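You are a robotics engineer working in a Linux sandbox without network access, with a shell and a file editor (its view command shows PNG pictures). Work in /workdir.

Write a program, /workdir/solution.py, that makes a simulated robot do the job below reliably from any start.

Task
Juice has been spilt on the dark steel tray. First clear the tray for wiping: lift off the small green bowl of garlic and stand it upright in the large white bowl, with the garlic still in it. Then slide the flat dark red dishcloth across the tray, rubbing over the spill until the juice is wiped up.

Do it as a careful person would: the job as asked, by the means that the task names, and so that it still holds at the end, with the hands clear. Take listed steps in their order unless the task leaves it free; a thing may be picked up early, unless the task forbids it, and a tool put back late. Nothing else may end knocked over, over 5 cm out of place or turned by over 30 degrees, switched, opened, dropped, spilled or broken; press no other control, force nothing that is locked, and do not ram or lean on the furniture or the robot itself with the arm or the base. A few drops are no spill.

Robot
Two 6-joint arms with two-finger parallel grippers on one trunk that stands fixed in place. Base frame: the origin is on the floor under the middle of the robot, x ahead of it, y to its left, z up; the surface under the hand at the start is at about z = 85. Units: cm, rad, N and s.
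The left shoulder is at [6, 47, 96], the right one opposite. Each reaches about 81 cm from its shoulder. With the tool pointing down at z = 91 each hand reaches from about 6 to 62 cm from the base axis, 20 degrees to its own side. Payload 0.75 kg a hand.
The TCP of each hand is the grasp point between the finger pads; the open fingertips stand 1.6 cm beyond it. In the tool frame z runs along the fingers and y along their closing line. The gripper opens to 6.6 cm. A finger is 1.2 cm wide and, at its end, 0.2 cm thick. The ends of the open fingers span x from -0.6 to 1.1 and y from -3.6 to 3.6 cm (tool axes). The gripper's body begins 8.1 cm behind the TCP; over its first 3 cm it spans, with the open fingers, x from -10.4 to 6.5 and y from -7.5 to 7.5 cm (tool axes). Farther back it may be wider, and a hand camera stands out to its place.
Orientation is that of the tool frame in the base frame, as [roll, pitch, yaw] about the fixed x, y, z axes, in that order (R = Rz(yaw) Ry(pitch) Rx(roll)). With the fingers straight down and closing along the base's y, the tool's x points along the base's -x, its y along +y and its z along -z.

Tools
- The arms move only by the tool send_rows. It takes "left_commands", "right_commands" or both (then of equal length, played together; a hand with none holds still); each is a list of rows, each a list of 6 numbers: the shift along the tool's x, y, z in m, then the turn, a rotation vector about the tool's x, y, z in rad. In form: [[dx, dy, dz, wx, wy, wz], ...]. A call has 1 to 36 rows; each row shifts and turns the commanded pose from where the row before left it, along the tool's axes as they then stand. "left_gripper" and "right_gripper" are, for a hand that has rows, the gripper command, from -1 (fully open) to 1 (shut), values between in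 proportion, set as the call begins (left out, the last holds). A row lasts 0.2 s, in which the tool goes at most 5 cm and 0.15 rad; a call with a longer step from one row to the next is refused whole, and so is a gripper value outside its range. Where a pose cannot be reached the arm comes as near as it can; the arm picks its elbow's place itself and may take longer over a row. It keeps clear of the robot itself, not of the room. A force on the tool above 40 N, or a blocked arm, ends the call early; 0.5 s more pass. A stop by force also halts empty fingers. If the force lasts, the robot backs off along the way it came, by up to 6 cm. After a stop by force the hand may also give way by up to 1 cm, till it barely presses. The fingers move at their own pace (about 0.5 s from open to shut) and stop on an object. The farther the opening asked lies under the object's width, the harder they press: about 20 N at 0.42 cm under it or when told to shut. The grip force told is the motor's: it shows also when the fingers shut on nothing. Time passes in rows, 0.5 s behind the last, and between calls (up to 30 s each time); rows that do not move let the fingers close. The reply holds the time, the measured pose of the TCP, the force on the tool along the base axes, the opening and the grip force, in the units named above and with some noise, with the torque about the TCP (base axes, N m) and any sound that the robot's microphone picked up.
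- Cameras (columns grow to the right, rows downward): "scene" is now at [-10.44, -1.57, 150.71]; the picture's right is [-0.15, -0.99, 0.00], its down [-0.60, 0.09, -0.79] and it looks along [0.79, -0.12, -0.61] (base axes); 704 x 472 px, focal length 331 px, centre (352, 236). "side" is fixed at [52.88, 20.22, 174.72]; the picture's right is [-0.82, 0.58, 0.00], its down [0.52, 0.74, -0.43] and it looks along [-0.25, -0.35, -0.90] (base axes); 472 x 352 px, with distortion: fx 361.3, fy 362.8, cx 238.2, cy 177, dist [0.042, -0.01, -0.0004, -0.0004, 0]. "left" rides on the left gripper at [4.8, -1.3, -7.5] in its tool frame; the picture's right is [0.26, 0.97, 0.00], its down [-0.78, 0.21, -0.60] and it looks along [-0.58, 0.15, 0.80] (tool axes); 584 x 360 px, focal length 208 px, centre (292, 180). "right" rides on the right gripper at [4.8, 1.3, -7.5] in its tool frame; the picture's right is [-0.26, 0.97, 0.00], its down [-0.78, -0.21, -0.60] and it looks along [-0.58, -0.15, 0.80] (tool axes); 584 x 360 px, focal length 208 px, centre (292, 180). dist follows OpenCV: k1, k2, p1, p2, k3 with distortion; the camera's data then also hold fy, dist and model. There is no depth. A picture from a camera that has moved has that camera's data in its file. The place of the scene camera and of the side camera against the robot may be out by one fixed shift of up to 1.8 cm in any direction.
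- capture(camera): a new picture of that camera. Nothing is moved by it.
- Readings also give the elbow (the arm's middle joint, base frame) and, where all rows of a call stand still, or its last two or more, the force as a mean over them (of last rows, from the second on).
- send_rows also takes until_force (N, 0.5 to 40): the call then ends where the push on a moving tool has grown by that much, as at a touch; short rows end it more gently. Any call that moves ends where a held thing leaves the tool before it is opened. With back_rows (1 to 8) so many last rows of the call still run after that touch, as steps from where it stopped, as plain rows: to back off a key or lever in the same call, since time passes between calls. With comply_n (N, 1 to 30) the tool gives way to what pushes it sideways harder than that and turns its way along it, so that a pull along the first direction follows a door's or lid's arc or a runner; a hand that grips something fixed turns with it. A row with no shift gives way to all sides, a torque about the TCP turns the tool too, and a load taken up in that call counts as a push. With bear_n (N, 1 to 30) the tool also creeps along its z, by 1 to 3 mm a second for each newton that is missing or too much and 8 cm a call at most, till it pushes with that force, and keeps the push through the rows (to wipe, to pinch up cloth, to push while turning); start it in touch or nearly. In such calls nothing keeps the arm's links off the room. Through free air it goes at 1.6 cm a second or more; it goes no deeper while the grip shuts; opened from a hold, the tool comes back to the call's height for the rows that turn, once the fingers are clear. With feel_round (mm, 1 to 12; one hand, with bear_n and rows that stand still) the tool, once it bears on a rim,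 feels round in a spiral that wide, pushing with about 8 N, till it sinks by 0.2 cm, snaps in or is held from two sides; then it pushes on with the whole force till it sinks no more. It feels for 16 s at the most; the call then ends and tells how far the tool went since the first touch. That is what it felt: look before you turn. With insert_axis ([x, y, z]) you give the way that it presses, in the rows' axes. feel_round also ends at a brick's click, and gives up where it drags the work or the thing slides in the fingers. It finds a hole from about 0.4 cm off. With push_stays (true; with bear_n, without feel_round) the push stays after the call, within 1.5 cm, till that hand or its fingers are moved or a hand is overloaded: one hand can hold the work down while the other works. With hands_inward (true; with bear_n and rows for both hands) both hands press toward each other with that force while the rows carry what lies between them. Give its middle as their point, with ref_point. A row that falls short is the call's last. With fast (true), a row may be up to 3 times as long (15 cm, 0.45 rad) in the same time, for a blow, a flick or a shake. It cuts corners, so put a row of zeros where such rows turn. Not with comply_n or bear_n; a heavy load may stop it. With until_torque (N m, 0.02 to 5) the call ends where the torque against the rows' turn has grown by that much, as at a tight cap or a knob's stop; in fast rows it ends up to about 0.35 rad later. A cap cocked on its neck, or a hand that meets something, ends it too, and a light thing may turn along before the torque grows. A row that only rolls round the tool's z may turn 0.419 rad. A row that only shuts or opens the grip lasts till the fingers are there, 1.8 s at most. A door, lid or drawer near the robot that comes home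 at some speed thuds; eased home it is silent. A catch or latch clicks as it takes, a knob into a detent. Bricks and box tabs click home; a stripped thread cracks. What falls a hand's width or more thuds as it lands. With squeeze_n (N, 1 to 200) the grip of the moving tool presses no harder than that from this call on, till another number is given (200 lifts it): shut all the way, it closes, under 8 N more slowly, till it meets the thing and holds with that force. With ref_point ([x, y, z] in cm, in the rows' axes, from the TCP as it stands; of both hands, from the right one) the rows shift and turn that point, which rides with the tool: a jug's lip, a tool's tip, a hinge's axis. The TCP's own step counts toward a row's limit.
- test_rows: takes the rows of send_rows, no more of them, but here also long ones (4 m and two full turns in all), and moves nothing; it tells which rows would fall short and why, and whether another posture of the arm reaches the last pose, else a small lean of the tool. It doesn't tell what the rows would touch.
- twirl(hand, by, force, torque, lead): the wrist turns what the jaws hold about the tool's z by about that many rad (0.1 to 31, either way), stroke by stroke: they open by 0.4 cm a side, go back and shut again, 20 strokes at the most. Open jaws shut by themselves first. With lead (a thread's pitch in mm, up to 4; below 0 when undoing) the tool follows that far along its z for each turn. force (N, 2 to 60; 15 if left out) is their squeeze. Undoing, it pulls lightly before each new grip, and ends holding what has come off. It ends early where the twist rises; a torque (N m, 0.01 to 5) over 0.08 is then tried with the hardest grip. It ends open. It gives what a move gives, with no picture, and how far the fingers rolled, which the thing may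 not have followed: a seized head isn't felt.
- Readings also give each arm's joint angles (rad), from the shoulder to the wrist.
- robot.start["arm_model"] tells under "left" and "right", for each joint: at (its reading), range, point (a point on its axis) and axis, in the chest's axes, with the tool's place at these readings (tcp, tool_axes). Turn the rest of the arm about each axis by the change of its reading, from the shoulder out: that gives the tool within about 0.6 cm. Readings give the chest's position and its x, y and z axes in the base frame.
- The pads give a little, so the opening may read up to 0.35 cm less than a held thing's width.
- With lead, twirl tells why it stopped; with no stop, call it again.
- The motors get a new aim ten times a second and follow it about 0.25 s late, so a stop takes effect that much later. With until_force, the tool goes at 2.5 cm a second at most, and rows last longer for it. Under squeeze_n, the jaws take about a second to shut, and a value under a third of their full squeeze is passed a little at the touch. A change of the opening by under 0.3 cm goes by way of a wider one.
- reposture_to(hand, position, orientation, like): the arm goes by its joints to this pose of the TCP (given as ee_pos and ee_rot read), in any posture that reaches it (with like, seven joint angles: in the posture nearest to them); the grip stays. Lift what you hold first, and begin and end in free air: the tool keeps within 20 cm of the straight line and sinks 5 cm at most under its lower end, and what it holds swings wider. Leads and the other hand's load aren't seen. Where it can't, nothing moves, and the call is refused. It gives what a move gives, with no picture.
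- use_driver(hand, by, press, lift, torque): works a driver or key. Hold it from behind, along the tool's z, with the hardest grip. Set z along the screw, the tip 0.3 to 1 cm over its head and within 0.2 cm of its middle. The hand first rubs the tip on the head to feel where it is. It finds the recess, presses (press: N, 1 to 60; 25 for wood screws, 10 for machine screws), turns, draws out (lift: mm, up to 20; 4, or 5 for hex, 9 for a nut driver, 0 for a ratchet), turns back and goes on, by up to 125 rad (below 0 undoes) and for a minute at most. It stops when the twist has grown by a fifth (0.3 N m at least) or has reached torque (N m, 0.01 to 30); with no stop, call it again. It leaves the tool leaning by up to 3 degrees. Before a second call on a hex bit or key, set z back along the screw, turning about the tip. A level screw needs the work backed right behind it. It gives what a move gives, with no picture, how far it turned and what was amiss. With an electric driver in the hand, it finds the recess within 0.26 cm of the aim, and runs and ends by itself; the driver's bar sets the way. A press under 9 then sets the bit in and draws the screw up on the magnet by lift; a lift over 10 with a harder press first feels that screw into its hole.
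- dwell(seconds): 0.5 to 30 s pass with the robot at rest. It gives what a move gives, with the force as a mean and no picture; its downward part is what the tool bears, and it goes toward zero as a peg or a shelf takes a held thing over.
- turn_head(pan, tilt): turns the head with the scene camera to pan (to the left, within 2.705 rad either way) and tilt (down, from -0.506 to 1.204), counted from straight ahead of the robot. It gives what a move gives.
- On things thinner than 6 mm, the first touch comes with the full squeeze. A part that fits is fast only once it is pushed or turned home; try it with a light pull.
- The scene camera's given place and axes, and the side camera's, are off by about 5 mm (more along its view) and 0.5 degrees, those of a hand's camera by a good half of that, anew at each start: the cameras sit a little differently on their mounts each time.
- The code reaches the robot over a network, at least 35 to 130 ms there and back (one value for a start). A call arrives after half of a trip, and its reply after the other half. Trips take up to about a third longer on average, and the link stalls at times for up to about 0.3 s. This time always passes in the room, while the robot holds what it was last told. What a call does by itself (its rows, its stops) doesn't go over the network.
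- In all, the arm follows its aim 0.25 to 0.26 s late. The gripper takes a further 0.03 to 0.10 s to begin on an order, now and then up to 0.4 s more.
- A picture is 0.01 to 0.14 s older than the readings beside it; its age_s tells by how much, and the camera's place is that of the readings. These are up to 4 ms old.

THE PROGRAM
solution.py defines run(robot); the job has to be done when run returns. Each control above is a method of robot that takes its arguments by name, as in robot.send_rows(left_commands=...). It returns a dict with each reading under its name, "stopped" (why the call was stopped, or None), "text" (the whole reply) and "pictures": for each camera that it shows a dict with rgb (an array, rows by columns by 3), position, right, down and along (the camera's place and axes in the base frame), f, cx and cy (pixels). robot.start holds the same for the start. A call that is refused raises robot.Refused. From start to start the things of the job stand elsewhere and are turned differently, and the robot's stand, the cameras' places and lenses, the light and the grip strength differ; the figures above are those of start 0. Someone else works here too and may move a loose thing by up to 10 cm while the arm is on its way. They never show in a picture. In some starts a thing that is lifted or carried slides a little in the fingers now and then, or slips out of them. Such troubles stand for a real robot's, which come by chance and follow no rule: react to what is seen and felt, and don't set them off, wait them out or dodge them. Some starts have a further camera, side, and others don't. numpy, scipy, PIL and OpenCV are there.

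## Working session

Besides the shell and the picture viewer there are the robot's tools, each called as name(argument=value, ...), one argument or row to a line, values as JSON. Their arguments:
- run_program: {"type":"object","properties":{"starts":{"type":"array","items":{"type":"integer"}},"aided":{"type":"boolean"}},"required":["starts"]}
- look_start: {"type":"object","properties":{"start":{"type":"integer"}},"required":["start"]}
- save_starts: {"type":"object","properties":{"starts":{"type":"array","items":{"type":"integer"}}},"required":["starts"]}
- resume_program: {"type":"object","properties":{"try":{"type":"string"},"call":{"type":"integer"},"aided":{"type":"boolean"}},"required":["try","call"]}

Start 0 reads:
clock: 0.0
left_ee_pos: [31.4, 16.34, 108.77]
left_ee_rot: [3.133, -0.005, 3.14]
left_force: [-0.4, -0.8, 0.3]
left_torque: [0.01, 0.05, 0.0]
left_width: 6.6
left_grip_force: 0.0
left_joint angles: [0.88, 0.147, 0.0, 1.292, 0.0, 1.712, 0.876]
left_elbow: [12.57, 39.11, 124.8]
right_ee_pos: [30.83, -17.47, 108.76]
right_ee_rot: [-3.135, -0.007, -3.14]
right_force: [-0.7, 0.3, 1.5]
right_torque: [0.0, -0.03, 0.0]
right_width: 6.6
right_grip_force: 0.0
right_joint angles: [0.871, 0.103, 0.0, 1.351, 0.002, 1.698, 0.869]
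right_elbow: [11.79, -40.1, 125.2]
chest position: [0.01, 0.0, 95.99]
chest axes: [[1.0, 0.0, 0.0], [0.0, 1.0, 0.0], [0.0, 0.0, 1.0]]
head pan, tilt: [-0.152, 0.653]
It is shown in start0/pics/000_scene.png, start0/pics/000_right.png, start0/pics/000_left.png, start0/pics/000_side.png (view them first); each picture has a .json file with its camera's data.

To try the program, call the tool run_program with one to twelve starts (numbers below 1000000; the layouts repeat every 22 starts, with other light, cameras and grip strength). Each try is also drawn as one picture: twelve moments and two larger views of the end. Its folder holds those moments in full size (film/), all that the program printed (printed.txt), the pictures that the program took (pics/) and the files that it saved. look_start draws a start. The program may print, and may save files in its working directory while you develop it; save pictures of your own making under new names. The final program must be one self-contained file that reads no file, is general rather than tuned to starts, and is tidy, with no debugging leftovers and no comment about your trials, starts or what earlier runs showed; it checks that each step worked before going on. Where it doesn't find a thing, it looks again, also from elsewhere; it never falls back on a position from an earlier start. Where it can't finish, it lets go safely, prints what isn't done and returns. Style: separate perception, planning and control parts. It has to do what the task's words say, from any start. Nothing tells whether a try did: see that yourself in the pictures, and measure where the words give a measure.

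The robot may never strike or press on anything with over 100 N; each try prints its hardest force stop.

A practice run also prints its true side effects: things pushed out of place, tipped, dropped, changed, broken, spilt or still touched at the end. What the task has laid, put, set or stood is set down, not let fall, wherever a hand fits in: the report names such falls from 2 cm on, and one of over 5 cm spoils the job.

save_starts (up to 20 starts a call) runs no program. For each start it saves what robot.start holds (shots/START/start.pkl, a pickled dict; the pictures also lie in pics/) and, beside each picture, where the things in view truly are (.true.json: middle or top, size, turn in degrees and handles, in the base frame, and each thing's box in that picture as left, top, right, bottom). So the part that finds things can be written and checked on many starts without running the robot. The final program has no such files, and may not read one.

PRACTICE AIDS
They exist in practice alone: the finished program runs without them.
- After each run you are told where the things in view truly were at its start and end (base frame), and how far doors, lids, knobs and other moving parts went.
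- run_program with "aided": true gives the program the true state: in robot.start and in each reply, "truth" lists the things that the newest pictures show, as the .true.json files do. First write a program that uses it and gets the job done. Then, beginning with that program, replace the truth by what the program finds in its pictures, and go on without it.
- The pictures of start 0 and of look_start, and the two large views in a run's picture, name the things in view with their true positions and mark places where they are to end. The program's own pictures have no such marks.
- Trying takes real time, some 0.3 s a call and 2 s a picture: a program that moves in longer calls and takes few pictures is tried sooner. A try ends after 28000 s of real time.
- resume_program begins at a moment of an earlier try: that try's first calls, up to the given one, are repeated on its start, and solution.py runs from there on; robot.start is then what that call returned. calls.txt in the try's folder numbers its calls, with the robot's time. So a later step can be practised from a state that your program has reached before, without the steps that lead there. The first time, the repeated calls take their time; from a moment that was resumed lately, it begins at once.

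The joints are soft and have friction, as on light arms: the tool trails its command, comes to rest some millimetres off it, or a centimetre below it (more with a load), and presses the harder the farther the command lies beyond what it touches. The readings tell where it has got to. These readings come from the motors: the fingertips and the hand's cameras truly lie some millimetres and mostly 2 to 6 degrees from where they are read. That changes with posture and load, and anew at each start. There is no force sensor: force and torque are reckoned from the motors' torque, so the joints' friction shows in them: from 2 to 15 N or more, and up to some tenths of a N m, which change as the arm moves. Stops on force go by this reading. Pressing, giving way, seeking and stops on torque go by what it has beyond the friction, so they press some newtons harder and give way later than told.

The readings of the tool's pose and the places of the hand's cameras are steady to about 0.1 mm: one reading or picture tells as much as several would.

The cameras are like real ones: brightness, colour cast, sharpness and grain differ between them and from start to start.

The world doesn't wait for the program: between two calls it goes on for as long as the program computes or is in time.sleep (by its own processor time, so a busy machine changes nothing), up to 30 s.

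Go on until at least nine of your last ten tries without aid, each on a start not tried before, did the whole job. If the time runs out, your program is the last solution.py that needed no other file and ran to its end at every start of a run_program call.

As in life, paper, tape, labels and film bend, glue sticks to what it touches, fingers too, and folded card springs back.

```bash
cd /workdir; ls -laR . | head -50; nproc; free -g; python3 -c "import numpy, scipy, cv2, PIL; print(numpy.__version__, scipy.__version__, cv2.__version__, PIL.__version__)"; python3 --version; pip list 2>/dev/null
```

```text
.:
total 16
drwxr-xr-x  4 agent agent 4096 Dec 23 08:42 .
drwxr-xr-x 22 root  root  4096 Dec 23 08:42 ..
drwxr-xr-x  2 agent agent 4096 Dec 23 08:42 pics
drwxr-xr-x  3 agent agent 4096 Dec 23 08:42 start0

./pics:
total 8
drwxr-xr-x 2 agent agent 4096 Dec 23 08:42 .
drwxr-xr-x 4 agent agent 4096 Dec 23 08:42 ..

./start0:
total 12
drwxr-xr-x 3 agent agent 4096 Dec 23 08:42 .
drwxr-xr-x 4 agent agent 4096 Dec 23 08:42 ..
drwxr-xr-x 2 agent agent 4096 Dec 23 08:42 pics

./start0/pics:
total 1324
drwxr-xr-x 2 agent agent   4096 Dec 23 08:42 .
drwxr-xr-x 3 agent agent   4096 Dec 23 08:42 ..
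-rw-r--r-- 1 agent agent    192 Jan  1  1970 000_left.json
-rw-r--r-- 1 agent agent 312068 Jan  1  1970 000_left.png
-rw-r--r-- 1 agent agent    197 Jan  1  1970 000_right.json
-rw-r--r-- 1 agent agent 291173 Jan  1  1970 000_right.png
-rw-r--r-- 1 agent agent    198 Jan  1  1970 000_scene.json
-rw-r--r-- 1 agent agent 474323 Jan  1  1970 000_scene.png
-rw-r--r-- 1 agent agent    273 Jan  1  1970 000_side.json
-rw-r--r-- 1 agent agent 241804 Jan  1  1970 000_side.png
2
               total        used        free      shared  buff/cache   available
Mem:               3           0           3           0           0           3
Swap:              0           0           0
2.3.5 1.16.1 4.12.0 12.3.0
Python 3.13.15
```

View /workdir/start0/pics/000_scene.png

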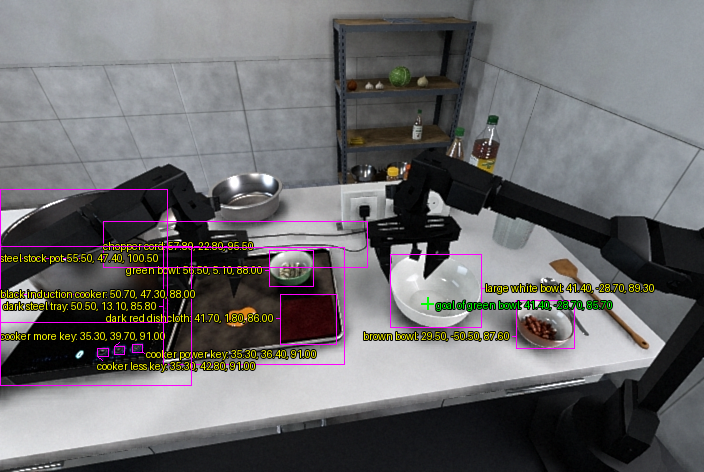

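View /workdir/start0/pics/000_right.png

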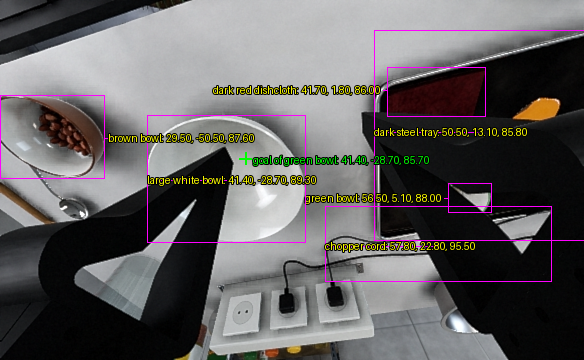

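View /workdir/start0/pics/000_left.png

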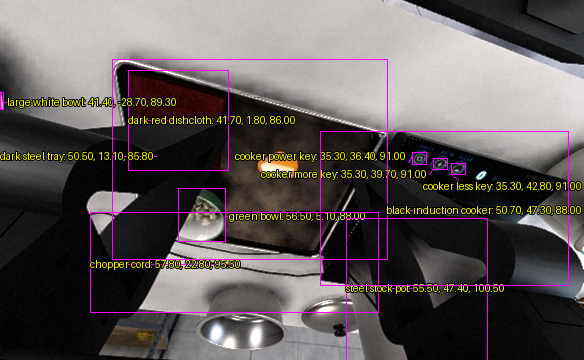

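View /workdir/start0/pics/000_side.png

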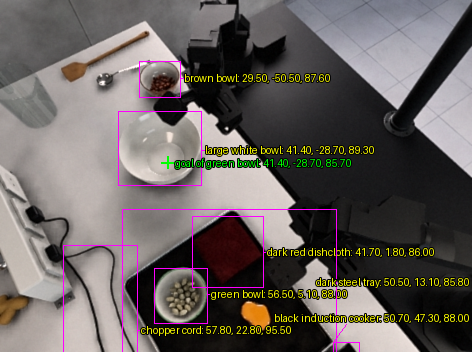

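save_starts(
  starts=[0,1,2,3,4,5,6,7,8,9,10,11,12,13,14,15,16,17,18,19],
)

```text
shots/0: start.pkl, pics/000_scene.true.json, pics/000_right.true.json, pics/000_left.true.json, pics/000_side.true.json
shots/1: start.pkl, pics/000_scene.true.json, pics/000_right.true.json, pics/000_left.true.json, pics/000_side.true.json
shots/2: start.pkl, pics/000_scene.true.json, pics/000_right.true.json, pics/000_left.true.json, pics/000_side.true.json
shots/3: start.pkl, pics/000_scene.true.json, pics/000_right.true.json, pics/000_left.true.json, pics/000_side.true.json
shots/4: start.pkl, pics/000_scene.true.json, pics/000_right.true.json, pics/000_left.true.json, pics/000_side.true.json
shots/5: start.pkl, pics/000_scene.true.json, pics/000_right.true.json, pics/000_left.true.json, pics/000_side.true.json
shots/6: start.pkl, pics/000_scene.true.json, pics/000_right.true.json, pics/000_left.true.json, pics/000_side.true.json
shots/7: start.pkl, pics/000_scene.true.json, pics/000_right.true.json, pics/000_left.true.json, pics/000_side.true.json
shots/8: start.pkl, pics/000_scene.true.json, pics/000_right.true.json, pics/000_left.true.json, pics/000_side.true.json
shots/9: start.pkl, pics/000_scene.true.json, pics/000_right.true.json, pics/000_left.true.json, pics/000_side.true.json
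shots/10: start.pkl, pics/000_scene.true.json, pics/000_right.true.json, pics/000_left.true.json, pics/000_side.true.json
shots/11: start.pkl, pics/000_scene.true.json, pics/000_right.true.json, pics/000_left.true.json, pics/000_side.true.json
shots/12: start.pkl, pics/000_scene.true.json, pics/000_right.true.json, pics/000_left.true.json, pics/000_side.true.json
shots/13: start.pkl, pics/000_scene.true.json, pics/000_right.true.json, pics/000_left.true.json, pics/000_side.true.json
shots/14: start.pkl, pics/000_scene.true.json, pics/000_right.true.json, pics/000_left.true.json, pics/000_side.true.json
shots/15: start.pkl, pics/000_scene.true.json, pics/000_right.true.json, pics/000_left.true.json, pics/000_side.true.json
shots/16: start.pkl, pics/000_scene.true.json, pics/000_right.true.json, pics/000_left.true.json, pics/000_side.true.json
shots/17: start.pkl, pics/000_scene.true.json, pics/000_right.true.json, pics/000_left.true.json, pics/000_side.true.json
shots/18: start.pkl, pics/000_scene.true.json, pics/000_right.true.json, pics/000_left.true.json, pics/000_side.true.json
shots/19: start.pkl, pics/000_scene.true.json, pics/000_right.true.json, pics/000_left.true.json, pics/000_side.true.json
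```

```bash
cd /workdir; cat start0/pics/*.json; ls -R shots | head -40
```

```text
{"position": [26.68, 15.06, 116.24], "right": [-0.2544, 0.967, 0.0102], "down": [0.779, 0.1987, 0.5946], "along": [0.573, 0.1592, -0.804], "f": 207.9, "cx": 292.0, "cy": 180.0, "age_s": 0.115}{"position": [25.99, -16.18, 116.23], "right": [0.2546, 0.967, -0.0078], "down": [0.7802, -0.2006, 0.5926], "along": [0.5715, -0.157, -0.8054], "f": 207.9, "cx": 292.0, "cy": 180.0, "age_s": 0.135}{"position": [-10.44, -1.57, 150.71], "right": [-0.1518, -0.9884, 0.0], "down": [-0.6004, 0.0922, -0.7944], "along": [0.7852, -0.1206, -0.6074], "f": 331.0, "cx": 352.0, "cy": 236.0, "age_s": 0.111}{"position": [52.88, 20.22, 174.72], "right": [-0.8181, 0.5751, 0.0], "down": [0.5197, 0.7393, -0.4282], "along": [-0.2462, -0.3503, -0.9037], "f": 361.3, "cx": 238.2, "cy": 177.0, "fy": 362.8, "dist": [0.042, -0.01, -0.0004, -0.0004, 0], "model": "radial", "age_s": 0.131}shots:
0
1
10
11
12
13
14
15
16
17
18
19
2
3
4
5
6
7
8
9

shots/0:
pics
start.pkl

shots/0/pics:
000_left.json
000_left.png
000_left.true.json
000_right.json
000_right.png
000_right.true.json
000_scene.json
000_scene.png
000_scene.true.json
000_side.json
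000_side.png
000_side.true.json
```

save_starts(
  starts=[20,21,22,23,24,25,26,27,28,29,30,31,32,33,34,35,36,37,38,39],
)

```text
shots/20: start.pkl, pics/000_scene.true.json, pics/000_right.true.json, pics/000_left.true.json, pics/000_side.true.json
shots/21: start.pkl, pics/000_scene.true.json, pics/000_right.true.json, pics/000_left.true.json, pics/000_side.true.json
shots/22: start.pkl, pics/000_scene.true.json, pics/000_right.true.json, pics/000_left.true.json, pics/000_side.true.json
shots/23: start.pkl, pics/000_scene.true.json, pics/000_right.true.json, pics/000_left.true.json, pics/000_side.true.json
shots/24: start.pkl, pics/000_scene.true.json, pics/000_right.true.json, pics/000_left.true.json, pics/000_side.true.json
start 25: the simulator could not run this start; take another
shots/26: start.pkl, pics/000_scene.true.json, pics/000_right.true.json, pics/000_left.true.json, pics/000_side.true.json
shots/27: start.pkl, pics/000_scene.true.json, pics/000_right.true.json, pics/000_left.true.json, pics/000_side.true.json
shots/28: start.pkl, pics/000_scene.true.json, pics/000_right.true.json, pics/000_left.true.json, pics/000_side.true.json
shots/29: start.pkl, pics/000_scene.true.json, pics/000_right.true.json, pics/000_left.true.json, pics/000_side.true.json
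shots/30: start.pkl, pics/000_scene.true.json, pics/000_right.true.json, pics/000_left.true.json, pics/000_side.true.json
shots/31: start.pkl, pics/000_scene.true.json, pics/000_right.true.json, pics/000_left.true.json, pics/000_side.true.json
shots/32: start.pkl, pics/000_scene.true.json, pics/000_right.true.json, pics/000_left.true.json, pics/000_side.true.json
shots/33: start.pkl, pics/000_scene.true.json, pics/000_right.true.json, pics/000_left.true.json, pics/000_side.true.json
shots/34: start.pkl, pics/000_scene.true.json, pics/000_right.true.json, pics/000_left.true.json, pics/000_side.true.json
shots/35: start.pkl, pics/000_scene.true.json, pics/000_right.true.json, pics/000_left.true.json, pics/000_side.true.json
shots/36: start.pkl, pics/000_scene.true.json, pics/000_right.true.json, pics/000_left.true.json, pics/000_side.true.json
shots/37: start.pkl, pics/000_scene.true.json, pics/000_right.true.json, pics/000_left.true.json, pics/000_side.true.json
shots/38: start.pkl, pics/000_scene.true.json, pics/000_right.true.json, pics/000_left.true.json, pics/000_side.true.json
shots/39: start.pkl, pics/000_scene.true.json, pics/000_right.true.json, pics/000_left.true.json, pics/000_side.true.json
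```

```bash
cd /workdir; cat shots/0/pics/000_scene.true.json; echo; python3 -c "
import pickle,pprint
d=pickle.load(open('shots/0/start.pkl','rb'))
for k,v in d.items():
    if k=='pictures':
        for c,p in v.items(): print(c,{a:(b if a!='rgb' else b.shape) for a,b in p.items()})
    else: print(k, v)
"
```

```text
{"time_s": 0.0, "things": [{"name": "green bowl", "centre": [56.5, 5.1, 88.0], "size": [11.6, 11.3, 5.3], "yaw": -90.0, "tilt": 0, "foot_top_z": [85.4, 90.7], "box": [269, 250, 313, 286]}, {"name": "mince bowl", "top": [41.4, -28.7, 85.7], "size": [8.5, 8.5], "yaw": 10.0}, {"name": "dark red dishcloth", "centre": [41.7, 1.8, 86.0], "corners": [[48.0, -4.6, 85.7], [48.0, 8.0, 85.7], [35.6, 8.3, 85.7], [35.5, -4.2, 85.7]], "top_z": 86.4, "own_corners": [[35.6, 8.3, 85.7], [35.5, -4.2, 85.7], [36.0, -4.5, 86.3], [35.9, 8.0, 86.3]], "lies_open": 0.52, "box": [280, 294, 336, 344]}, {"name": "large white bowl", "centre": [41.4, -28.7, 89.3], "size": [21.0, 20.5, 8.6], "yaw": 10.0, "tilt": 0, "foot_top_z": [85.0, 93.6], "box": [390, 254, 481, 327]}, {"name": "cooker power key", "centre": [35.3, 36.4, 91.0], "handles": [[35.3, 36.4, 91.1]], "moves": "slides", "axis": [0.0, 0.0, -1.0], "now": -0.0, "shut_open": [0.0, 0.2], "box": [132, 344, 142, 352]}, {"name": "cooker more key", "centre": [35.3, 39.7, 91.0], "handles": [[35.3, 39.7, 91.1]], "moves": "slides", "axis": [0.0, 0.0, -1.0], "now": -0.0, "shut_open": [0.0, 0.2], "box": [114, 346, 124, 354]}, {"name": "chopper cord", "centre": [57.8, 22.8, 95.5], "corners": [[74.1, -18.0, 90.5], [35.6, 68.1, 107.8], [35.6, 68.1, 107.8], [67.5, -17.5, 85.3]], "top_z": 110.6, "box": [103, 221, 367, 267]}, {"name": "dark steel tray", "centre": [50.5, 13.1, 85.8], "size": [38.5, 32.5, 1.6], "yaw": -90.0, "tilt": 0, "foot_top_z":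 [85.0, 86.6], "box": [163, 247, 344, 364]}, {"name": "cooker less key", "centre": [35.3, 42.8, 91.0], "handles": [[35.3, 42.8, 91.1]], "moves": "slides", "axis": [0.0, 0.0, -1.0], "now": -0.0, "shut_open": [0.0, 0.2], "box": [97, 348, 108, 356]}, {"name": "brown bowl", "centre": [29.5, -50.5, 87.6], "size": [11.6, 11.3, 5.3], "yaw": -90.0, "tilt": 0, "foot_top_z": [85.0, 90.3], "box": [516, 300, 574, 348]}, {"name": "steel stock pot", "centre": [55.5, 47.4, 100.5], "size": [27.5, 27.5, 19.0], "yaw": -90.0, "tilt": 0, "foot_top_z": [91.0, 110.0], "box": [0, 189, 167, 322]}, {"name": "black induction cooker", "centre": [50.7, 47.3, 88.0], "size": [28.0, 36.0, 6.0], "yaw": -90.0, "tilt": 0, "foot_top_z": [85.0, 91.0], "box": [0, 246, 191, 385]}]}
stopped None
text clock: 0.0
left_ee_pos: [31.4, 16.34, 108.77]
left_ee_rot: [3.133, -0.005, 3.14]
left_force: [-0.4, -0.8, 0.3]
left_torque: [0.01, 0.05, 0.0]
left_width: 6.6
left_grip_force: 0.0
left_joint angles: [0.88, 0.147, 0.0, 1.292, 0.0, 1.712, 0.876]
left_elbow: [12.57, 39.11, 124.8]
right_ee_pos: [30.83, -17.47, 108.76]
right_ee_rot: [-3.135, -0.007, -3.14]
right_force: [-0.7, 0.3, 1.5]
right_torque: [0.0, -0.03, 0.0]
right_width: 6.6
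right_grip_force: 0.0
right_joint angles: [0.871, 0.103, 0.0, 1.351, 0.002, 1.698, 0.869]
right_elbow: [11.79, -40.1, 125.2]
chest position: [0.01, 0.0, 95.99]
chest axes: [[1.0, 0.0, 0.0], [0.0, 1.0, 0.0], [0.0, 0.0, 1.0]]
head pan, tilt: [-0.152, 0.653]
clock 0.0
left_ee_pos [31.4, 16.34, 108.77]
left_ee_rot [3.133, -0.005, 3.14]
left_force [-0.4, -0.8, 0.3]
left_torque [0.01, 0.05, 0.0]
left_width 6.6
left_grip_force 0.0
left_joint angles [0.88, 0.147, 0.0, 1.292, 0.0, 1.712, 0.876]
left_elbow [12.57, 39.11, 124.8]
right_ee_pos [30.83, -17.47, 108.76]
right_ee_rot [-3.135, -0.007, -3.14]
right_force [-0.7, 0.3, 1.5]
right_torque [0.0, -0.03, 0.0]
right_width 6.6
right_grip_force 0.0
right_joint angles [0.871, 0.103, 0.0, 1.351, 0.002, 1.698, 0.869]
right_elbow [11.79, -40.1, 125.2]
chest position [0.01, 0.0, 95.99]
chest axes [[1.0, 0.0, 0.0], [0.0, 1.0, 0.0], [0.0, 0.0, 1.0]]
head pan, tilt [-0.152, 0.653]
scene {'position': array([-10.44,  -1.57, 150.71]), 'right': array([-0.1518, -0.9884,  0.    ]), 'down': array([-0.6004,  0.0922, -0.7944]), 'along': array([ 0.7852, -0.1206, -0.6074]), 'f': 331.0, 'cx': 352.0, 'cy': 236.0, 'age_s': 0.111, 'rgb': (472, 704, 3)}
right {'position': array([ 25.99, -16.18, 116.23]), 'right': array([ 0.2546,  0.967 , -0.0078]), 'down': array([ 0.7802, -0.2006,  0.5926]), 'along': array([ 0.5715, -0.157 , -0.8054]), 'f': 207.9, 'cx': 292.0, 'cy': 180.0, 'age_s': 0.135, 'rgb': (360, 584, 3)}
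left {'position': array([ 26.68,  15.06, 116.24]), 'right': array([-0.2544,  0.967 ,  0.0102]), 'down': array([0.779 , 0.1987, 0.5946]), 'along': array([ 0.573 ,  0.1592, -0.804 ]), 'f': 207.9, 'cx': 292.0, 'cy': 180.0, 'age_s': 0.115, 'rgb': (360, 584, 3)}
side {'position': array([ 52.88,  20.22, 174.72]), 'right': array([-0.8181,  0.5751,  0.    ]), 'down': array([ 0.5197,  0.7393, -0.4282]), 'along': array([-0.2462, -0.3503, -0.9037]), 'f': 361.3, 'cx': 238.2, 'cy': 177.0, 'fy': 362.8, 'dist': array([ 0.042 , -0.01  , -0.0004, -0.0004,  0.    ]), 'model': 'radial', 'age_s': 0.131, 'rgb': (352, 472, 3)}
arm_model {'left': {'at': [0.87912, 0.14678, 0.0, 1.29224, -0.00017, 1.71287, 0.87633], 'range': [[-3.05433, 3.05433], [-1.81514, 1.22173], [0.0, 0.0], [0.03491, 3.10669], [-3.05433, 3.05433], [-1.8326, 2.19911], [-3.05433, 3.05433]], 'point': [[6.0, 47.0, -4.8], [6.0, 47.0, 0.0], [6.0, 47.0, 0.0], [12.56, 39.08, 28.81], [25.2, 23.81, 31.44], [31.53, 16.18, 32.75], [31.46, 16.26, 22.28]], 'axis': [[0.0, 0.0, -1.0], [0.7702, 0.6379, 0.0], [0.0, 0.0, 0.0], [0.7702, 0.6379, 0.0], [-0.6323, 0.7635, -0.1315], [0.7701, 0.6379, 0.0002], [0.0064, -0.008, 0.9999]], 'slides': [False, False, False, False, False, False, False], 'tcp': [31.41, 16.34, 12.78], 'tool_axes': [[-1.0, 0.0018, 0.0056], [0.0019, 1.0, 0.008], [-0.0056, 0.008, -1.0]]}, 'right': {'at': [0.87109, 0.1021, 0.0, 1.35158, 0.0014, 1.6989, 0.86917], 'range': [[-3.05433, 3.05433], [-1.81514, 1.22173], [0.0, 0.0], [0.03491, 3.10669], [-3.05433, 3.05433], [-1.8326, 2.19911], [-3.05433, 3.05433]], 'point': [[6.0, -47.0, -4.81], [6.0, -47.0, 0.0], [6.0, -47.0, 0.0], [11.79, -40.13, 29.24], [24.58, -24.93, 31.57], [30.97, -17.33, 32.74], [30.89, -17.41, 22.27]], 'axis': [[0.0, 0.0, 1.0], [-0.765, 0.644, 0.0], [0.0, 0.0, 0.0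], [-0.765, 0.644, 0.0], [0.6396, 0.7598, 0.1168], [-0.7651, 0.6439, 0.0014], [-0.0082, -0.0076, -0.9999]], 'slides': [False, False, False, False, False, False, False], 'tcp': [30.82, -17.48, 12.77], 'tool_axes': [[-1.0, -0.0013, 0.0074], [-0.0013, 1.0, -0.0076], [-0.0074, -0.0076, -0.9999]]}}
```

```bash
cd /workdir; mkdir -p dev viz; cat > dev/summ.py <<'E'
import pickle,json,glob,os
import numpy as np
from PIL import Image, ImageDraw
ims=[]
for s in sorted(int(x) for x in os.listdir('shots')):
    if not os.path.exists(f'shots/{s}/start.pkl'): continue
    d=pickle.load(open(f'shots/{s}/start.pkl','rb'))
    T={}
    for f in glob.glob(f'shots/{s}/pics/*.true.json'):
        for t in json.load(open(f))['things']: T[t['name']]=t
    g=T.get('green bowl',{});w=T.get('large white bowl',{});tr=T.get('dark steel tray',{});c=T.get('dark red dishcloth',{})
    print(s,list(d['pictures']),'L',d['left_ee_pos'],'R',d['right_ee_pos'],d['head pan, tilt'],d['pictures']['scene']['position'],d['pictures']['scene']['f'],d['pictures']['scene']['rgb'].shape)
    print('   G',g.get('centre'),g.get('size'),'W',w.get('centre'),w.get('size'),'T',tr.get('centre'),tr.get('size'),tr.get('yaw'),tr.get('foot_top_z'),'C',c.get('centre'))
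    print('   ',[(k,v.get('centre')) for k,v in T.items() if k not in('green bowl','large white bowl','dark steel tray','dark red dishcloth','mince bowl') and 'key' not in k])
E
python3 dev/summ.py
```

```text
0 ['scene', 'right', 'left', 'side'] L [31.4, 16.34, 108.77] R [30.83, -17.47, 108.76] [-0.152, 0.653] [-10.44  -1.57 150.71] 331.0 (472, 704, 3)
   G [56.5, 5.1, 88.0] [11.6, 11.3, 5.3] W [41.4, -28.7, 89.3] [21.0, 20.5, 8.6] T [50.5, 13.1, 85.8] [38.5, 32.5, 1.6] -90.0 [85.0, 86.6] C [41.7, 1.8, 86.0]
    [('chopper cord', [57.8, 22.8, 95.5]), ('brown bowl', [29.5, -50.5, 87.6]), ('steel stock pot', [55.5, 47.4, 100.5]), ('black induction cooker', [50.7, 47.3, 88.0])]
1 ['scene', 'right', 'left', 'side'] L [25.82, 65.45, 115.58] R [27.46, -9.34, 108.72] [-0.188, 0.909] [-12.03  -1.65 148.23] 266.3 (472, 704, 3)
   G [56.5, 5.1, 88.0] [11.6, 11.3, 5.3] W [49.5, -24.6, 89.3] [21.0, 20.5, 8.6] T [50.5, 13.1, 85.8] [38.5, 32.5, 1.6] -90.0 [85.0, 86.6] C [41.7, 1.8, 86.0]
    [('teal chopper motor', [31.2, 72.1, 108.3]), ('teal chopper lid', [33.1, 73.1, 99.2]), ('steel chopper bowl', [33.1, 73.1, 91.6]), ('white chopper spindle', [33.1, 73.1, 93.1]), ('steel stock pot', [55.5, 47.4, 100.5])]
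2 ['scene', 'right', 'left', 'side'] L [26.28, 65.1, 117.88] R [27.26, -10.05, 112.37] [-0.3, 0.967] [-12.68  -2.49 147.74] 286.2 (472, 704, 3)
   G [56.5, 5.1, 88.0] [11.6, 11.3, 5.3] W [28.4, -28.3, 89.3] [21.0, 20.5, 8.6] T None None None None C [41.7, 1.8, 86.0]
    [('teal chopper motor', [31.2, 72.1, 108.3]), ('teal chopper lid', [33.1, 73.1, 99.2]), ('steel chopper bowl', [33.1, 73.1, 91.6]), ('white chopper spindle', [33.1, 73.1, 93.1]), ('steel stock pot', [55.5, 47.4, 100.5]), ('black induction cooker', [50.7, 47.3, 88.0])]
3 ['scene', 'right', 'left', 'side'] L [28.06, 7.37, 108.6] R [26.5, -11.77, 108.72] [0.082, 0.867] [-11.61   0.76 148.61] 364.9 (472, 704, 3)
   G [56.5, 0.1, 88.0] [11.6, 11.3, 5.3] W [49.3, -30.3, 89.3] [21.0, 20.5, 8.6] T [50.5, 8.1, 85.8] [38.5, 32.5, 1.6] -90.0 [85.0, 86.6] C [41.7, -3.2, 86.0]
    [('chopper cord', [57.8, 17.8, 95.5]), ('steel stock pot', [55.5, 42.4, 100.5])]
4 ['scene', 'right', 'left', 'side'] L [26.38, 64.96, 118.13] R [27.05, -10.28, 108.75] [0.024, 0.815] [-11.23   0.24 149.09] 354.8 (472, 704, 3)
   G [56.5, 5.1, 88.0] [11.6, 11.3, 5.3] W [47.5, -29.7, 89.3] [21.0, 20.5, 8.6] T [50.5, 13.1, 85.8] [38.5, 32.5, 1.6] -90.0 [85.0, 86.6] C [41.7, 1.8, 86.0]
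    [('teal chopper motor', [31.2, 72.1, 108.3]), ('teal chopper lid', [33.1, 73.1, 99.2]), ('steel chopper bowl', [33.1, 73.1, 91.6]), ('white chopper spindle', [33.1, 73.1, 93.1]), ('steel stock pot', [55.5, 47.4, 100.5])]
5 ['scene', 'right', 'left', 'side'] L [26.31, 64.89, 115.53] R [31.19, -16.7, 108.75] [-0.117, 0.703] [-10.64  -1.18 150.19] 349.7 (472, 704, 3)
   G [56.5, 5.1, 88.0] [11.6, 11.3, 5.3] W [46.1, -29.6, 89.3] [21.0, 20.5, 8.6] T None None None None C [41.7, 1.8, 86.0]
    [('teal chopper motor', [31.2, 72.1, 108.3]), ('teal chopper lid', [33.1, 73.1, 99.2]), ('steel chopper bowl', [33.1, 73.1, 91.6]), ('white chopper spindle', [33.1, 73.1, 93.1]), ('steel stock pot', [55.5, 47.4, 100.5]), ('black induction cooker', [50.7, 47.3, 88.0])]
6 ['scene', 'right', 'left', 'side'] L [26.14, 12.65, 108.69] R [26.96, -10.72, 112.93] [-0.255, 0.979] [-12.68  -2.1  147.63] 306.5 (472, 704, 3)
   G [56.5, 5.1, 88.0] [11.6, 11.3, 5.3] W [43.1, -26.7, 89.3] [21.0, 20.5, 8.6] T [50.5, 13.1, 85.8] [38.5, 32.5, 1.6] -90.0 [85.0, 86.6] C [41.7, 1.8, 86.0]
    [('chopper cord', [57.8, 22.8, 95.5])]
7 ['scene', 'right', 'left', 'side'] L [25.95, 65.41, 117.74] R [27.13, -10.26, 108.72] [-0.375, 0.775] [-11.66  -3.56 149.48] 295.5 (472, 704, 3)
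   G [56.5, 5.1, 88.0] [11.6, 11.3, 5.3] W [36.3, -25.3, 89.3] [21.0, 20.5, 8.6] T [50.5, 13.1, 85.8] [38.5, 32.5, 1.6] -90.0 [85.0, 86.6] C [41.7, 1.8, 86.0]
    [('teal chopper motor', [31.2, 72.1, 108.3]), ('teal chopper lid', [33.1, 73.1, 99.2]), ('steel chopper bowl', [33.1, 73.1, 91.6]), ('white chopper spindle', [33.1, 73.1, 93.1]), ('steel stock pot', [55.5, 47.4, 100.5])]
8 ['scene', 'right', 'left', 'side'] L [31.4, 16.41, 108.72] R [26.47, -12.07, 108.78] [-0.138, 0.932] [-12.12  -1.19 148.04] 319.4 (472, 704, 3)
   G [61.5, 5.1, 88.0] [11.6, 11.3, 5.3] W [47.8, -28.1, 89.3] [21.0, 20.5, 8.6] T [55.5, 13.1, 85.8] [38.5, 32.5, 1.6] -90.0 [85.0, 86.6] C [46.7, 1.8, 86.0]
    [('chopper cord', [62.8, 22.8, 95.5]), ('steel stock pot', [60.5, 47.4, 100.5]), ('black induction cooker', [55.7, 47.3, 88.0])]
9 ['scene', 'right', 'left', 'side'] L [26.09, 65.26, 118.06] R [27.6, -9.08, 110.77] [0.12, 0.974] [-12.42   1.01 147.68] 318.2 (472, 704, 3)
   G [56.5, 5.1, 88.0] [11.6, 11.3, 5.3] W [46.5, -26.5, 89.3] [21.0, 20.5, 8.6] T [50.5, 13.1, 85.8] [38.5, 32.5, 1.6] -90.0 [85.0, 86.6] C [41.7, 1.8, 86.0]
    [('teal chopper motor', [31.2, 72.1, 108.3]), ('teal chopper lid', [33.1, 73.1, 99.2]), ('steel chopper bowl', [33.1, 73.1, 91.6]), ('white chopper spindle', [33.1, 73.1, 93.1]), ('steel stock pot', [55.5, 47.4, 100.5])]
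10 ['scene', 'right', 'left', 'side'] L [25.42, 66.0, 117.99] R [26.39, -11.99, 108.76] [0.229, 0.922] [-12.19   1.98 148.13] 306.2 (472, 704, 3)
   G [56.5, 5.1, 88.0] [11.6, 11.3, 5.3] W [49.3, -19.9, 89.3] [21.0, 20.5, 8.6] T [50.5, 13.1, 85.8] [38.5, 32.5, 1.6] -90.0 [85.0, 86.6] C [41.7, 1.8, 86.0]
    [('teal chopper motor', [31.2, 72.1, 108.3]), ('teal chopper lid', [33.1, 73.1, 99.2]), ('steel chopper bowl', [33.1, 73.1, 91.6]), ('white chopper spindle', [33.1, 73.1, 93.1]), ('steel stock pot', [55.5, 47.4, 100.5])]
11 ['scene', 'right', 'left', 'side'] L [26.85, 11.0, 108.68] R [27.3, -9.86, 108.67] [-0.195, 0.812] [-11.39  -1.83 149.12] 270.1 (472, 704, 3)
   G [61.5, 5.1, 88.0] [11.6, 11.3, 5.3] W [54.1, -26.6, 89.3] [21.0, 20.5, 8.6] T [55.5, 13.1, 85.8] [38.5, 32.5, 1.6] -90.0 [85.0, 86.6] C [46.7, 1.8, 86.0]
    [('chopper cord', [62.8, 22.8, 95.5])]
12 ['scene', 'right', 'left', 'side'] L [25.7, 65.74, 117.93] R [27.01, -10.58, 110.78] [-0.124, 0.698] [-10.62  -1.26 150.25] 340.0 (472, 704, 3)
   G [56.5, 5.1, 88.0] [11.6, 11.3, 5.3] W [45.7, -22.1, 89.3] [21.0, 20.5, 8.6] T [50.5, 13.1, 85.8] [38.5, 32.5, 1.6] -90.0 [85.0, 86.6] C [41.7, 1.8, 86.0]
    [('teal chopper motor', [31.2, 72.1, 108.3]), ('teal chopper lid', [33.1, 73.1, 99.2]), ('steel chopper bowl', [33.1, 73.1, 91.6]), ('white chopper spindle', [33.1, 73.1, 93.1]), ('steel stock pot', [55.5, 47.4, 100.5])]
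13 ['scene', 'right', 'left', 'side'] L [26.3, 12.33, 112.13] R [27.47, -9.32, 108.72] [-0.349, 1.019] [-13.21  -2.73 147.31] 289.5 (472, 704, 3)
   G [56.5, 5.1, 88.0] [11.6, 11.3, 5.3] W [35.0, -21.8, 89.3] [21.0, 20.5, 8.6] T [50.5, 13.1, 85.8] [38.5, 32.5, 1.6] -90.0 [85.0, 86.6] C [41.7, 1.8, 86.0]
    [('chopper cord', [57.8, 22.8, 95.5])]
14 ['scene', 'right', 'left', 'side'] L [26.9, 10.84, 108.75] R [31.71, -15.81, 108.75] [-0.333, 0.714] [-11.19  -3.3  150.08] 266.6 (472, 704, 3)
   G [56.5, 5.1, 88.0] [11.6, 11.3, 5.3] W [39.1, -24.7, 89.3] [21.0, 20.5, 8.6] T [50.5, 13.1, 85.8] [38.5, 32.5, 1.6] -90.0 [85.0, 86.6] C [41.7, 1.8, 86.0]
    [('chopper cord', [57.8, 22.8, 95.5]), ('brown bowl', [29.5, -50.5, 87.6])]
15 ['scene', 'right', 'left', 'side'] L [26.69, 11.43, 111.93] R [26.28, -12.2, 108.79] [-0.138, 0.871] [-11.69  -1.25 148.58] 302.4 (472, 704, 3)
   G [56.5, 5.1, 88.0] [11.6, 11.3, 5.3] W [39.6, -22.4, 89.3] [21.0, 20.5, 8.6] T [50.5, 13.1, 85.8] [38.5, 32.5, 1.6] -90.0 [85.0, 86.6] C [41.7, 1.8, 86.0]
    [('chopper cord', [57.8, 22.8, 95.5]), ('brown bowl', [29.5, -50.5, 87.6])]
16 ['scene', 'right', 'left', 'side'] L [31.6, 16.07, 108.72] R [26.54, -11.76, 108.73] [-0.124, 0.88] [-11.73  -1.13 148.51] 296.0 (472, 704, 3)
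   G [61.5, 5.1, 88.0] [11.6, 11.3, 5.3] W [50.5, -27.2, 89.3] [21.0, 20.5, 8.6] T [55.5, 13.1, 85.8] [38.5, 32.5, 1.6] -90.0 [85.0, 86.6] C [46.7, 1.8, 86.0]
    [('chopper cord', [62.8, 22.8, 95.5]), ('steel stock pot', [60.5, 47.4, 100.5]), ('black induction cooker', [55.7, 47.3, 88.0]), ('brown bowl', [34.5, -50.5, 87.6])]
17 ['scene', 'right', 'left', 'side'] L [25.7, 65.59, 117.83] R [26.97, -10.7, 111.13] [0.164, 0.937] [-12.19   1.4  147.99] 345.2 (472, 704, 3)
   G [56.5, 5.1, 88.0] [11.6, 11.3, 5.3] W [49.8, -23.2, 89.3] [21.0, 20.5, 8.6] T [50.5, 13.1, 85.8] [38.5, 32.5, 1.6] -90.0 [85.0, 86.6] C [41.7, 1.8, 86.0]
    [('teal chopper motor', [31.2, 72.1, 108.3]), ('teal chopper lid', [33.1, 73.1, 99.2]), ('steel chopper bowl', [33.1, 73.1, 91.6]), ('white chopper spindle', [33.1, 73.1, 93.1]), ('steel stock pot', [55.5, 47.4, 100.5])]
18 ['scene', 'right', 'left', 'side'] L [26.61, 11.59, 108.73] R [27.42, -9.45, 108.71] [-0.117, 0.792] [-11.15  -1.12 149.31] 357.2 (472, 704, 3)
   G [56.5, 5.1, 88.0] [11.6, 11.3, 5.3] W [32.5, -26.6, 89.3] [21.0, 20.5, 8.6] T [50.5, 13.1, 85.8] [38.5, 32.5, 1.6] -90.0 [85.0, 86.6] C [41.7, 1.8, 86.0]
    [('chopper cord', [57.8, 22.8, 95.5])]
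19 ['scene', 'right', 'left', 'side'] L [26.96, 10.78, 108.69] R [31.74, -15.79, 108.75] [0.192, 0.714] [-10.82   1.92 150.09] 266.3 (472, 704, 3)
   G [56.5, 5.1, 88.0] [11.6, 11.3, 5.3] W [41.3, -27.1, 89.3] [21.0, 20.5, 8.6] T [50.5, 13.1, 85.8] [38.5, 32.5, 1.6] -90.0 [85.0, 86.6] C [41.7, 1.8, 86.0]
    [('chopper cord', [57.8, 22.8, 95.5]), ('brown bowl', [29.5, -50.5, 87.6])]
20 ['scene', 'right', 'left', 'side'] L [31.32, 16.64, 108.72] R [27.15, -10.15, 108.65] [0.169, 0.843] [-11.55   1.56 148.83] 364.6 (472, 704, 3)
   G [56.5, 5.1, 88.0] [11.6, 11.3, 5.3] W [40.2, -21.8, 89.3] [21.0, 20.5, 8.6] T [50.5, 13.1, 85.8] [38.5, 32.5, 1.6] -90.0 [85.0, 86.6] C [41.7, 1.8, 86.0]
    [('chopper cord', [57.8, 22.8, 95.5]), ('steel stock pot', [55.5, 47.4, 100.5]), ('black induction cooker', [50.7, 47.3, 88.0])]
21 ['scene', 'right', 'left', 'side'] L [26.89, 10.98, 108.67] R [29.91, -18.96, 108.8] [-0.377, 0.817] [-11.91  -3.48 149.07] 336.0 (472, 704, 3)
   G [56.5, 0.1, 88.0] [11.6, 11.3, 5.3] W [44.0, -27.2, 89.3] [21.0, 20.5, 8.6] T [50.5, 8.1, 85.8] [38.5, 32.5, 1.6] -90.0 [85.0, 86.6] C [41.7, -3.2, 86.0]
    [('chopper cord', [57.8, 17.8, 95.5]), ('brown bowl', [29.5, -55.5, 87.6]), ('steel stock pot', [55.5, 42.4, 100.5]), ('black induction cooker', [50.7, 42.3, 88.0])]
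22 ['scene', 'right', 'left', 'side'] L [31.46, 16.25, 108.75] R [31.66, -15.93, 108.73] [-0.225, 0.684] [-10.73  -2.28 150.4 ] 362.0 (472, 704, 3)
   G [56.5, 5.1, 88.0] [11.6, 11.3, 5.3] W [41.4, -28.7, 89.3] [21.0, 20.5, 8.6] T [50.5, 13.1, 85.8] [38.5, 32.5, 1.6] -90.0 [85.0, 86.6] C [41.7, 1.8, 86.0]
    [('chopper cord', [57.8, 22.8, 95.5]), ('steel stock pot', [55.5, 47.4, 100.5]), ('brown bowl', [29.5, -50.5, 87.6]), ('black induction cooker', [50.7, 47.3, 88.0])]
23 ['scene', 'right', 'left', 'side'] L [25.83, 65.47, 117.91] R [27.35, -9.63, 108.74] [-0.099, 0.881] [-11.73  -0.9  148.48] 337.6 (472, 704, 3)
   G [56.5, 5.1, 88.0] [11.6, 11.3, 5.3] W [49.5, -24.6, 89.3] [21.0, 20.5, 8.6] T [50.5, 13.1, 85.8] [38.5, 32.5, 1.6] -90.0 [85.0, 86.6] C [41.7, 1.8, 86.0]
    [('teal chopper motor', [31.2, 72.1, 108.3]), ('teal chopper lid', [33.1, 73.1, 99.2]), ('steel chopper bowl', [33.1, 73.1, 91.6]), ('white chopper spindle', [33.1, 73.1, 93.1]), ('steel stock pot', [55.5, 47.4, 100.5])]
24 ['scene', 'right', 'left', 'side'] L [26.53, 11.76, 108.73] R [27.33, -9.84, 108.73] [-0.298, 0.754] [-11.3   -2.89 149.69] 334.4 (472, 704, 3)
   G [56.5, 5.1, 88.0] [11.6, 11.3, 5.3] W [28.4, -28.3, 89.3] [21.0, 20.5, 8.6] T [50.5, 13.1, 85.8] [38.5, 32.5, 1.6] -90.0 [85.0, 86.6] C [41.7, 1.8, 86.0]
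    [('chopper cord', [57.8, 22.8, 95.5])]
26 ['scene', 'right', 'left', 'side'] L [27.91, 8.01, 112.13] R [26.39, -11.9, 108.8] [0.028, 0.771] [-10.96   0.27 149.52] 359.3 (472, 704, 3)
   G [56.5, 5.1, 88.0] [11.6, 11.3, 5.3] W [47.5, -29.7, 89.3] [21.0, 20.5, 8.6] T [50.5, 13.1, 85.8] [38.5, 32.5, 1.6] -90.0 [85.0, 86.6] C [41.7, 1.8, 86.0]
    [('chopper cord', [57.8, 22.8, 95.5]), ('brown bowl', [29.5, -50.5, 87.6])]
27 ['scene', 'right', 'left', 'side'] L [26.65, 11.45, 108.69] R [27.05, -10.49, 108.7] [-0.127, 0.639] [-10.34  -1.33 150.84] 273.9 (472, 704, 3)
   G [56.5, 5.1, 88.0] [11.6, 11.3, 5.3] W [46.1, -29.6, 89.3] [21.0, 20.5, 8.6] T [50.5, 13.1, 85.8] [38.5, 32.5, 1.6] -90.0 [85.0, 86.6] C [41.7, 1.8, 86.0]
    [('chopper cord', [57.8, 22.8, 95.5])]
28 ['scene', 'right', 'left', 'side'] L [26.56, 11.7, 108.69] R [26.08, -12.69, 108.76] [0.098, 0.763] [-10.95   0.96 149.6 ] 324.2 (472, 704, 3)
   G [56.5, 5.1, 88.0] [11.6, 11.3, 5.3] W [43.1, -26.7, 89.3] [21.0, 20.5, 8.6] T [50.5, 13.1, 85.8] [38.5, 32.5, 1.6] -90.0 [85.0, 86.6] C [41.7, 1.8, 86.0]
    [('chopper cord', [57.8, 22.8, 95.5]), ('brown bowl', [29.5, -50.5, 87.6])]
29 ['scene', 'right', 'left', 'side'] L [31.51, 16.28, 111.26] R [26.68, -11.36, 108.75] [-0.017, 0.918] [-11.94  -0.15 148.16] 316.4 (472, 704, 3)
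   G [56.5, 5.1, 88.0] [11.6, 11.3, 5.3] W [36.3, -25.3, 89.3] [21.0, 20.5, 8.6] T [50.5, 13.1, 85.8] [38.5, 32.5, 1.6] -90.0 [85.0, 86.6] C [41.7, 1.8, 86.0]
    [('chopper cord', [57.8, 22.8, 95.5]), ('steel stock pot', [55.5, 47.4, 100.5]), ('black induction cooker', [50.7, 47.3, 88.0]), ('brown bowl', [29.5, -50.5, 87.6])]
30 ['scene', 'right', 'left', 'side'] L [26.23, 12.36, 108.68] R [31.03, -17.24, 108.77] [-0.065, 0.738] [-10.79  -0.63 149.84] 362.5 (472, 704, 3)
   G [61.5, 5.1, 88.0] [11.6, 11.3, 5.3] W [47.8, -28.1, 89.3] [21.0, 20.5, 8.6] T [55.5, 13.1, 85.8] [38.5, 32.5, 1.6] -90.0 [85.0, 86.6] C [46.7, 1.8, 86.0]
    [('brown bowl', [34.5, -50.5, 87.6]), ('chopper cord', [62.8, 22.8, 95.5])]
31 ['scene', 'right', 'left', 'side'] L [26.09, 65.29, 118.04] R [26.72, -11.3, 108.72] [-0.332, 0.878] [-12.14  -2.94 148.52] 269.9 (472, 704, 3)
   G [56.5, 5.1, 88.0] [11.6, 11.3, 5.3] W [46.5, -26.5, 89.3] [21.0, 20.5, 8.6] T [50.5, 13.1, 85.8] [38.5, 32.5, 1.6] -90.0 [85.0, 86.6] C [41.7, 1.8, 86.0]
    [('teal chopper motor', [31.2, 72.1, 108.3]), ('teal chopper lid', [33.1, 73.1, 99.2]), ('steel chopper bowl', [33.1, 73.1, 91.6]), ('white chopper spindle', [33.1, 73.1, 93.1]), ('steel stock pot', [55.5, 47.4, 100.5])]
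32 ['scene', 'right', 'left', 'side'] L [26.12, 12.65, 113.34] R [27.62, -8.85, 108.69] [-0.08, 0.66] [-10.39  -0.83 150.64] 318.5 (472, 704, 3)
   G [56.5, 5.1, 88.0] [11.6, 11.3, 5.3] W [49.3, -19.9, 89.3] [21.0, 20.5, 8.6] T [50.5, 13.1, 85.8] [38.5, 32.5, 1.6] -90.0 [85.0, 86.6] C [41.7, 1.8, 86.0]
    [('chopper cord', [57.8, 22.8, 95.5])]
33 ['scene', 'right', 'left', 'side'] L [25.81, 65.14, 108.0] R [26.84, -11.03, 108.69] [-0.119, 0.85] [-11.52  -1.08 148.77] 307.3 (472, 704, 3)
   G [61.5, 5.1, 88.0] [11.6, 11.3, 5.3] W [54.1, -26.6, 89.3] [21.0, 20.5, 8.6] T None None None None C [46.7, 1.8, 86.0]
    [('teal chopper motor', [36.2, 72.1, 108.3]), ('teal chopper lid', [38.1, 73.1, 99.2]), ('steel chopper bowl', [38.1, 73.1, 91.6]), ('white chopper spindle', [38.1, 73.1, 93.1]), ('black induction cooker', [55.7, 47.3, 88.0]), ('steel stock pot', [60.5, 47.4, 100.5])]
34 ['scene', 'right', 'left', 'side'] L [25.67, 65.75, 117.95] R [26.12, -12.5, 113.26] [-0.044, 0.813] [-11.22  -0.41 149.12] 354.6 (472, 704, 3)
   G [56.5, 5.1, 88.0] [11.6, 11.3, 5.3] W [45.7, -22.1, 89.3] [21.0, 20.5, 8.6] T None None None None C [41.7, 1.8, 86.0]
    [('teal chopper motor', [31.2, 72.1, 108.3]), ('teal chopper lid', [33.1, 73.1, 99.2]), ('steel chopper bowl', [33.1, 73.1, 91.6]), ('white chopper spindle', [33.1, 73.1, 93.1]), ('steel stock pot', [55.5, 47.4, 100.5]), ('black induction cooker', [50.7, 47.3, 88.0])]
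35 ['scene', 'right', 'left', 'side'] L [30.77, 17.58, 108.72] R [26.41, -12.02, 108.75] [-0.014, 0.949] [-1.2180e+01 -1.1000e-01  1.4788e+02] 265.9 (472, 704, 3)
   G [56.5, 5.1, 88.0] [11.6, 11.3, 5.3] W [35.0, -21.8, 89.3] [21.0, 20.5, 8.6] T [50.5, 13.1, 85.8] [38.5, 32.5, 1.6] -90.0 [85.0, 86.6] C [41.7, 1.8, 86.0]
    [('chopper cord', [57.8, 22.8, 95.5]), ('steel stock pot', [55.5, 47.4, 100.5]), ('black induction cooker', [50.7, 47.3, 88.0]), ('brown bowl', [29.5, -50.5, 87.6])]
36 ['scene', 'right', 'left', 'side'] L [25.81, 65.48, 117.86] R [27.37, -9.65, 111.23] [-0.241, 0.737] [-11.04  -2.37 149.87] 325.1 (472, 704, 3)
   G [56.5, 5.1, 88.0] [11.6, 11.3, 5.3] W [39.1, -24.7, 89.3] [21.0, 20.5, 8.6] T [50.5, 13.1, 85.8] [38.5, 32.5, 1.6] -90.0 [85.0, 86.6] C [41.7, 1.8, 86.0]
    [('teal chopper motor', [31.2, 72.1, 108.3]), ('teal chopper lid', [33.1, 73.1, 99.2]), ('steel chopper bowl', [33.1, 73.1, 91.6]), ('white chopper spindle', [33.1, 73.1, 93.1]), ('steel stock pot', [55.5, 47.4, 100.5])]
37 ['scene', 'right', 'left', 'side'] L [25.59, 65.73, 117.96] R [27.71, -8.47, 108.68] [-0.119, 0.668] [-10.47  -1.22 150.55] 285.6 (472, 704, 3)
   G [56.5, 5.1, 88.0] [11.6, 11.3, 5.3] W [39.6, -22.4, 89.3] [21.0, 20.5, 8.6] T [50.5, 13.1, 85.8] [38.5, 32.5, 1.6] -90.0 [85.0, 86.6] C [41.7, 1.8, 86.0]
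    [('teal chopper motor', [31.2, 72.1, 108.3]), ('teal chopper lid', [33.1, 73.1, 99.2]), ('steel chopper bowl', [33.1, 73.1, 91.6]), ('white chopper spindle', [33.1, 73.1, 93.1]), ('steel stock pot', [55.5, 47.4, 100.5])]
38 ['scene', 'right', 'left', 'side'] L [26.99, 10.66, 108.72] R [26.64, -11.6, 108.72] [0.105, 0.777] [-11.05   1.01 149.45] 351.1 (472, 704, 3)
   G [61.5, 5.1, 88.0] [11.6, 11.3, 5.3] W [50.5, -27.2, 89.3] [21.0, 20.5, 8.6] T [55.5, 13.1, 85.8] [38.5, 32.5, 1.6] -90.0 [85.0, 86.6] C [46.7, 1.8, 86.0]
    [('chopper cord', [62.8, 22.8, 95.5])]
39 ['scene', 'right', 'left', 'side'] L [25.67, 65.59, 115.64] R [26.56, -11.66, 112.78] [0.003, 0.864] [-1.1550e+01  3.0000e-02  1.4865e+02] 278.0 (472, 704, 3)
   G [56.5, 5.1, 88.0] [11.6, 11.3, 5.3] W [49.8, -23.2, 89.3] [21.0, 20.5, 8.6] T None None None None C [41.7, 1.8, 86.0]
    [('teal chopper motor', [31.2, 72.1, 108.3]), ('teal chopper lid', [33.1, 73.1, 99.2]), ('steel chopper bowl', [33.1, 73.1, 91.6]), ('white chopper spindle', [33.1, 73.1, 93.1]), ('steel stock pot', [55.5, 47.4, 100.5]), ('black induction cooker', [50.7, 47.3, 88.0])]
```

```bash
cd /workdir; cat > dev/mont.py <<'E'
import sys,pickle
import numpy as np, cv2
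cam=sys.argv[1]; out=sys.argv[2]; cols=int(sys.argv[3]); starts=[int(a) for a in sys.argv[4:]]
ims=[]
for s in starts:
    d=pickle.load(open(f'shots/{s}/start.pkl','rb'))
    im=d['pictures'][cam]['rgb'].copy()
    cv2.putText(im,str(s),(5,25),0,0.9,(255,255,0),2)
    ims.append(im)
while len(ims)%cols: ims.append(ims[0]*0)
M=np.vstack([np.hstack(ims[i:i+cols]) for i in range(0,len(ims),cols)])
cv2.imwrite(out,M[...,::-1])
E
python3 dev/mont.py scene viz/m1.png 3 0 1 2 3 4 5 6 7 8; python3 dev/mont.py scene viz/m2.png 3 9 10 11 12 13 14 15 16 17;  python3 dev/mont.py side viz/m3.png 4 0 1 2 3 4 5 6 7 8 9 10 11 12 13 14 15
```

```text
(no output)
```

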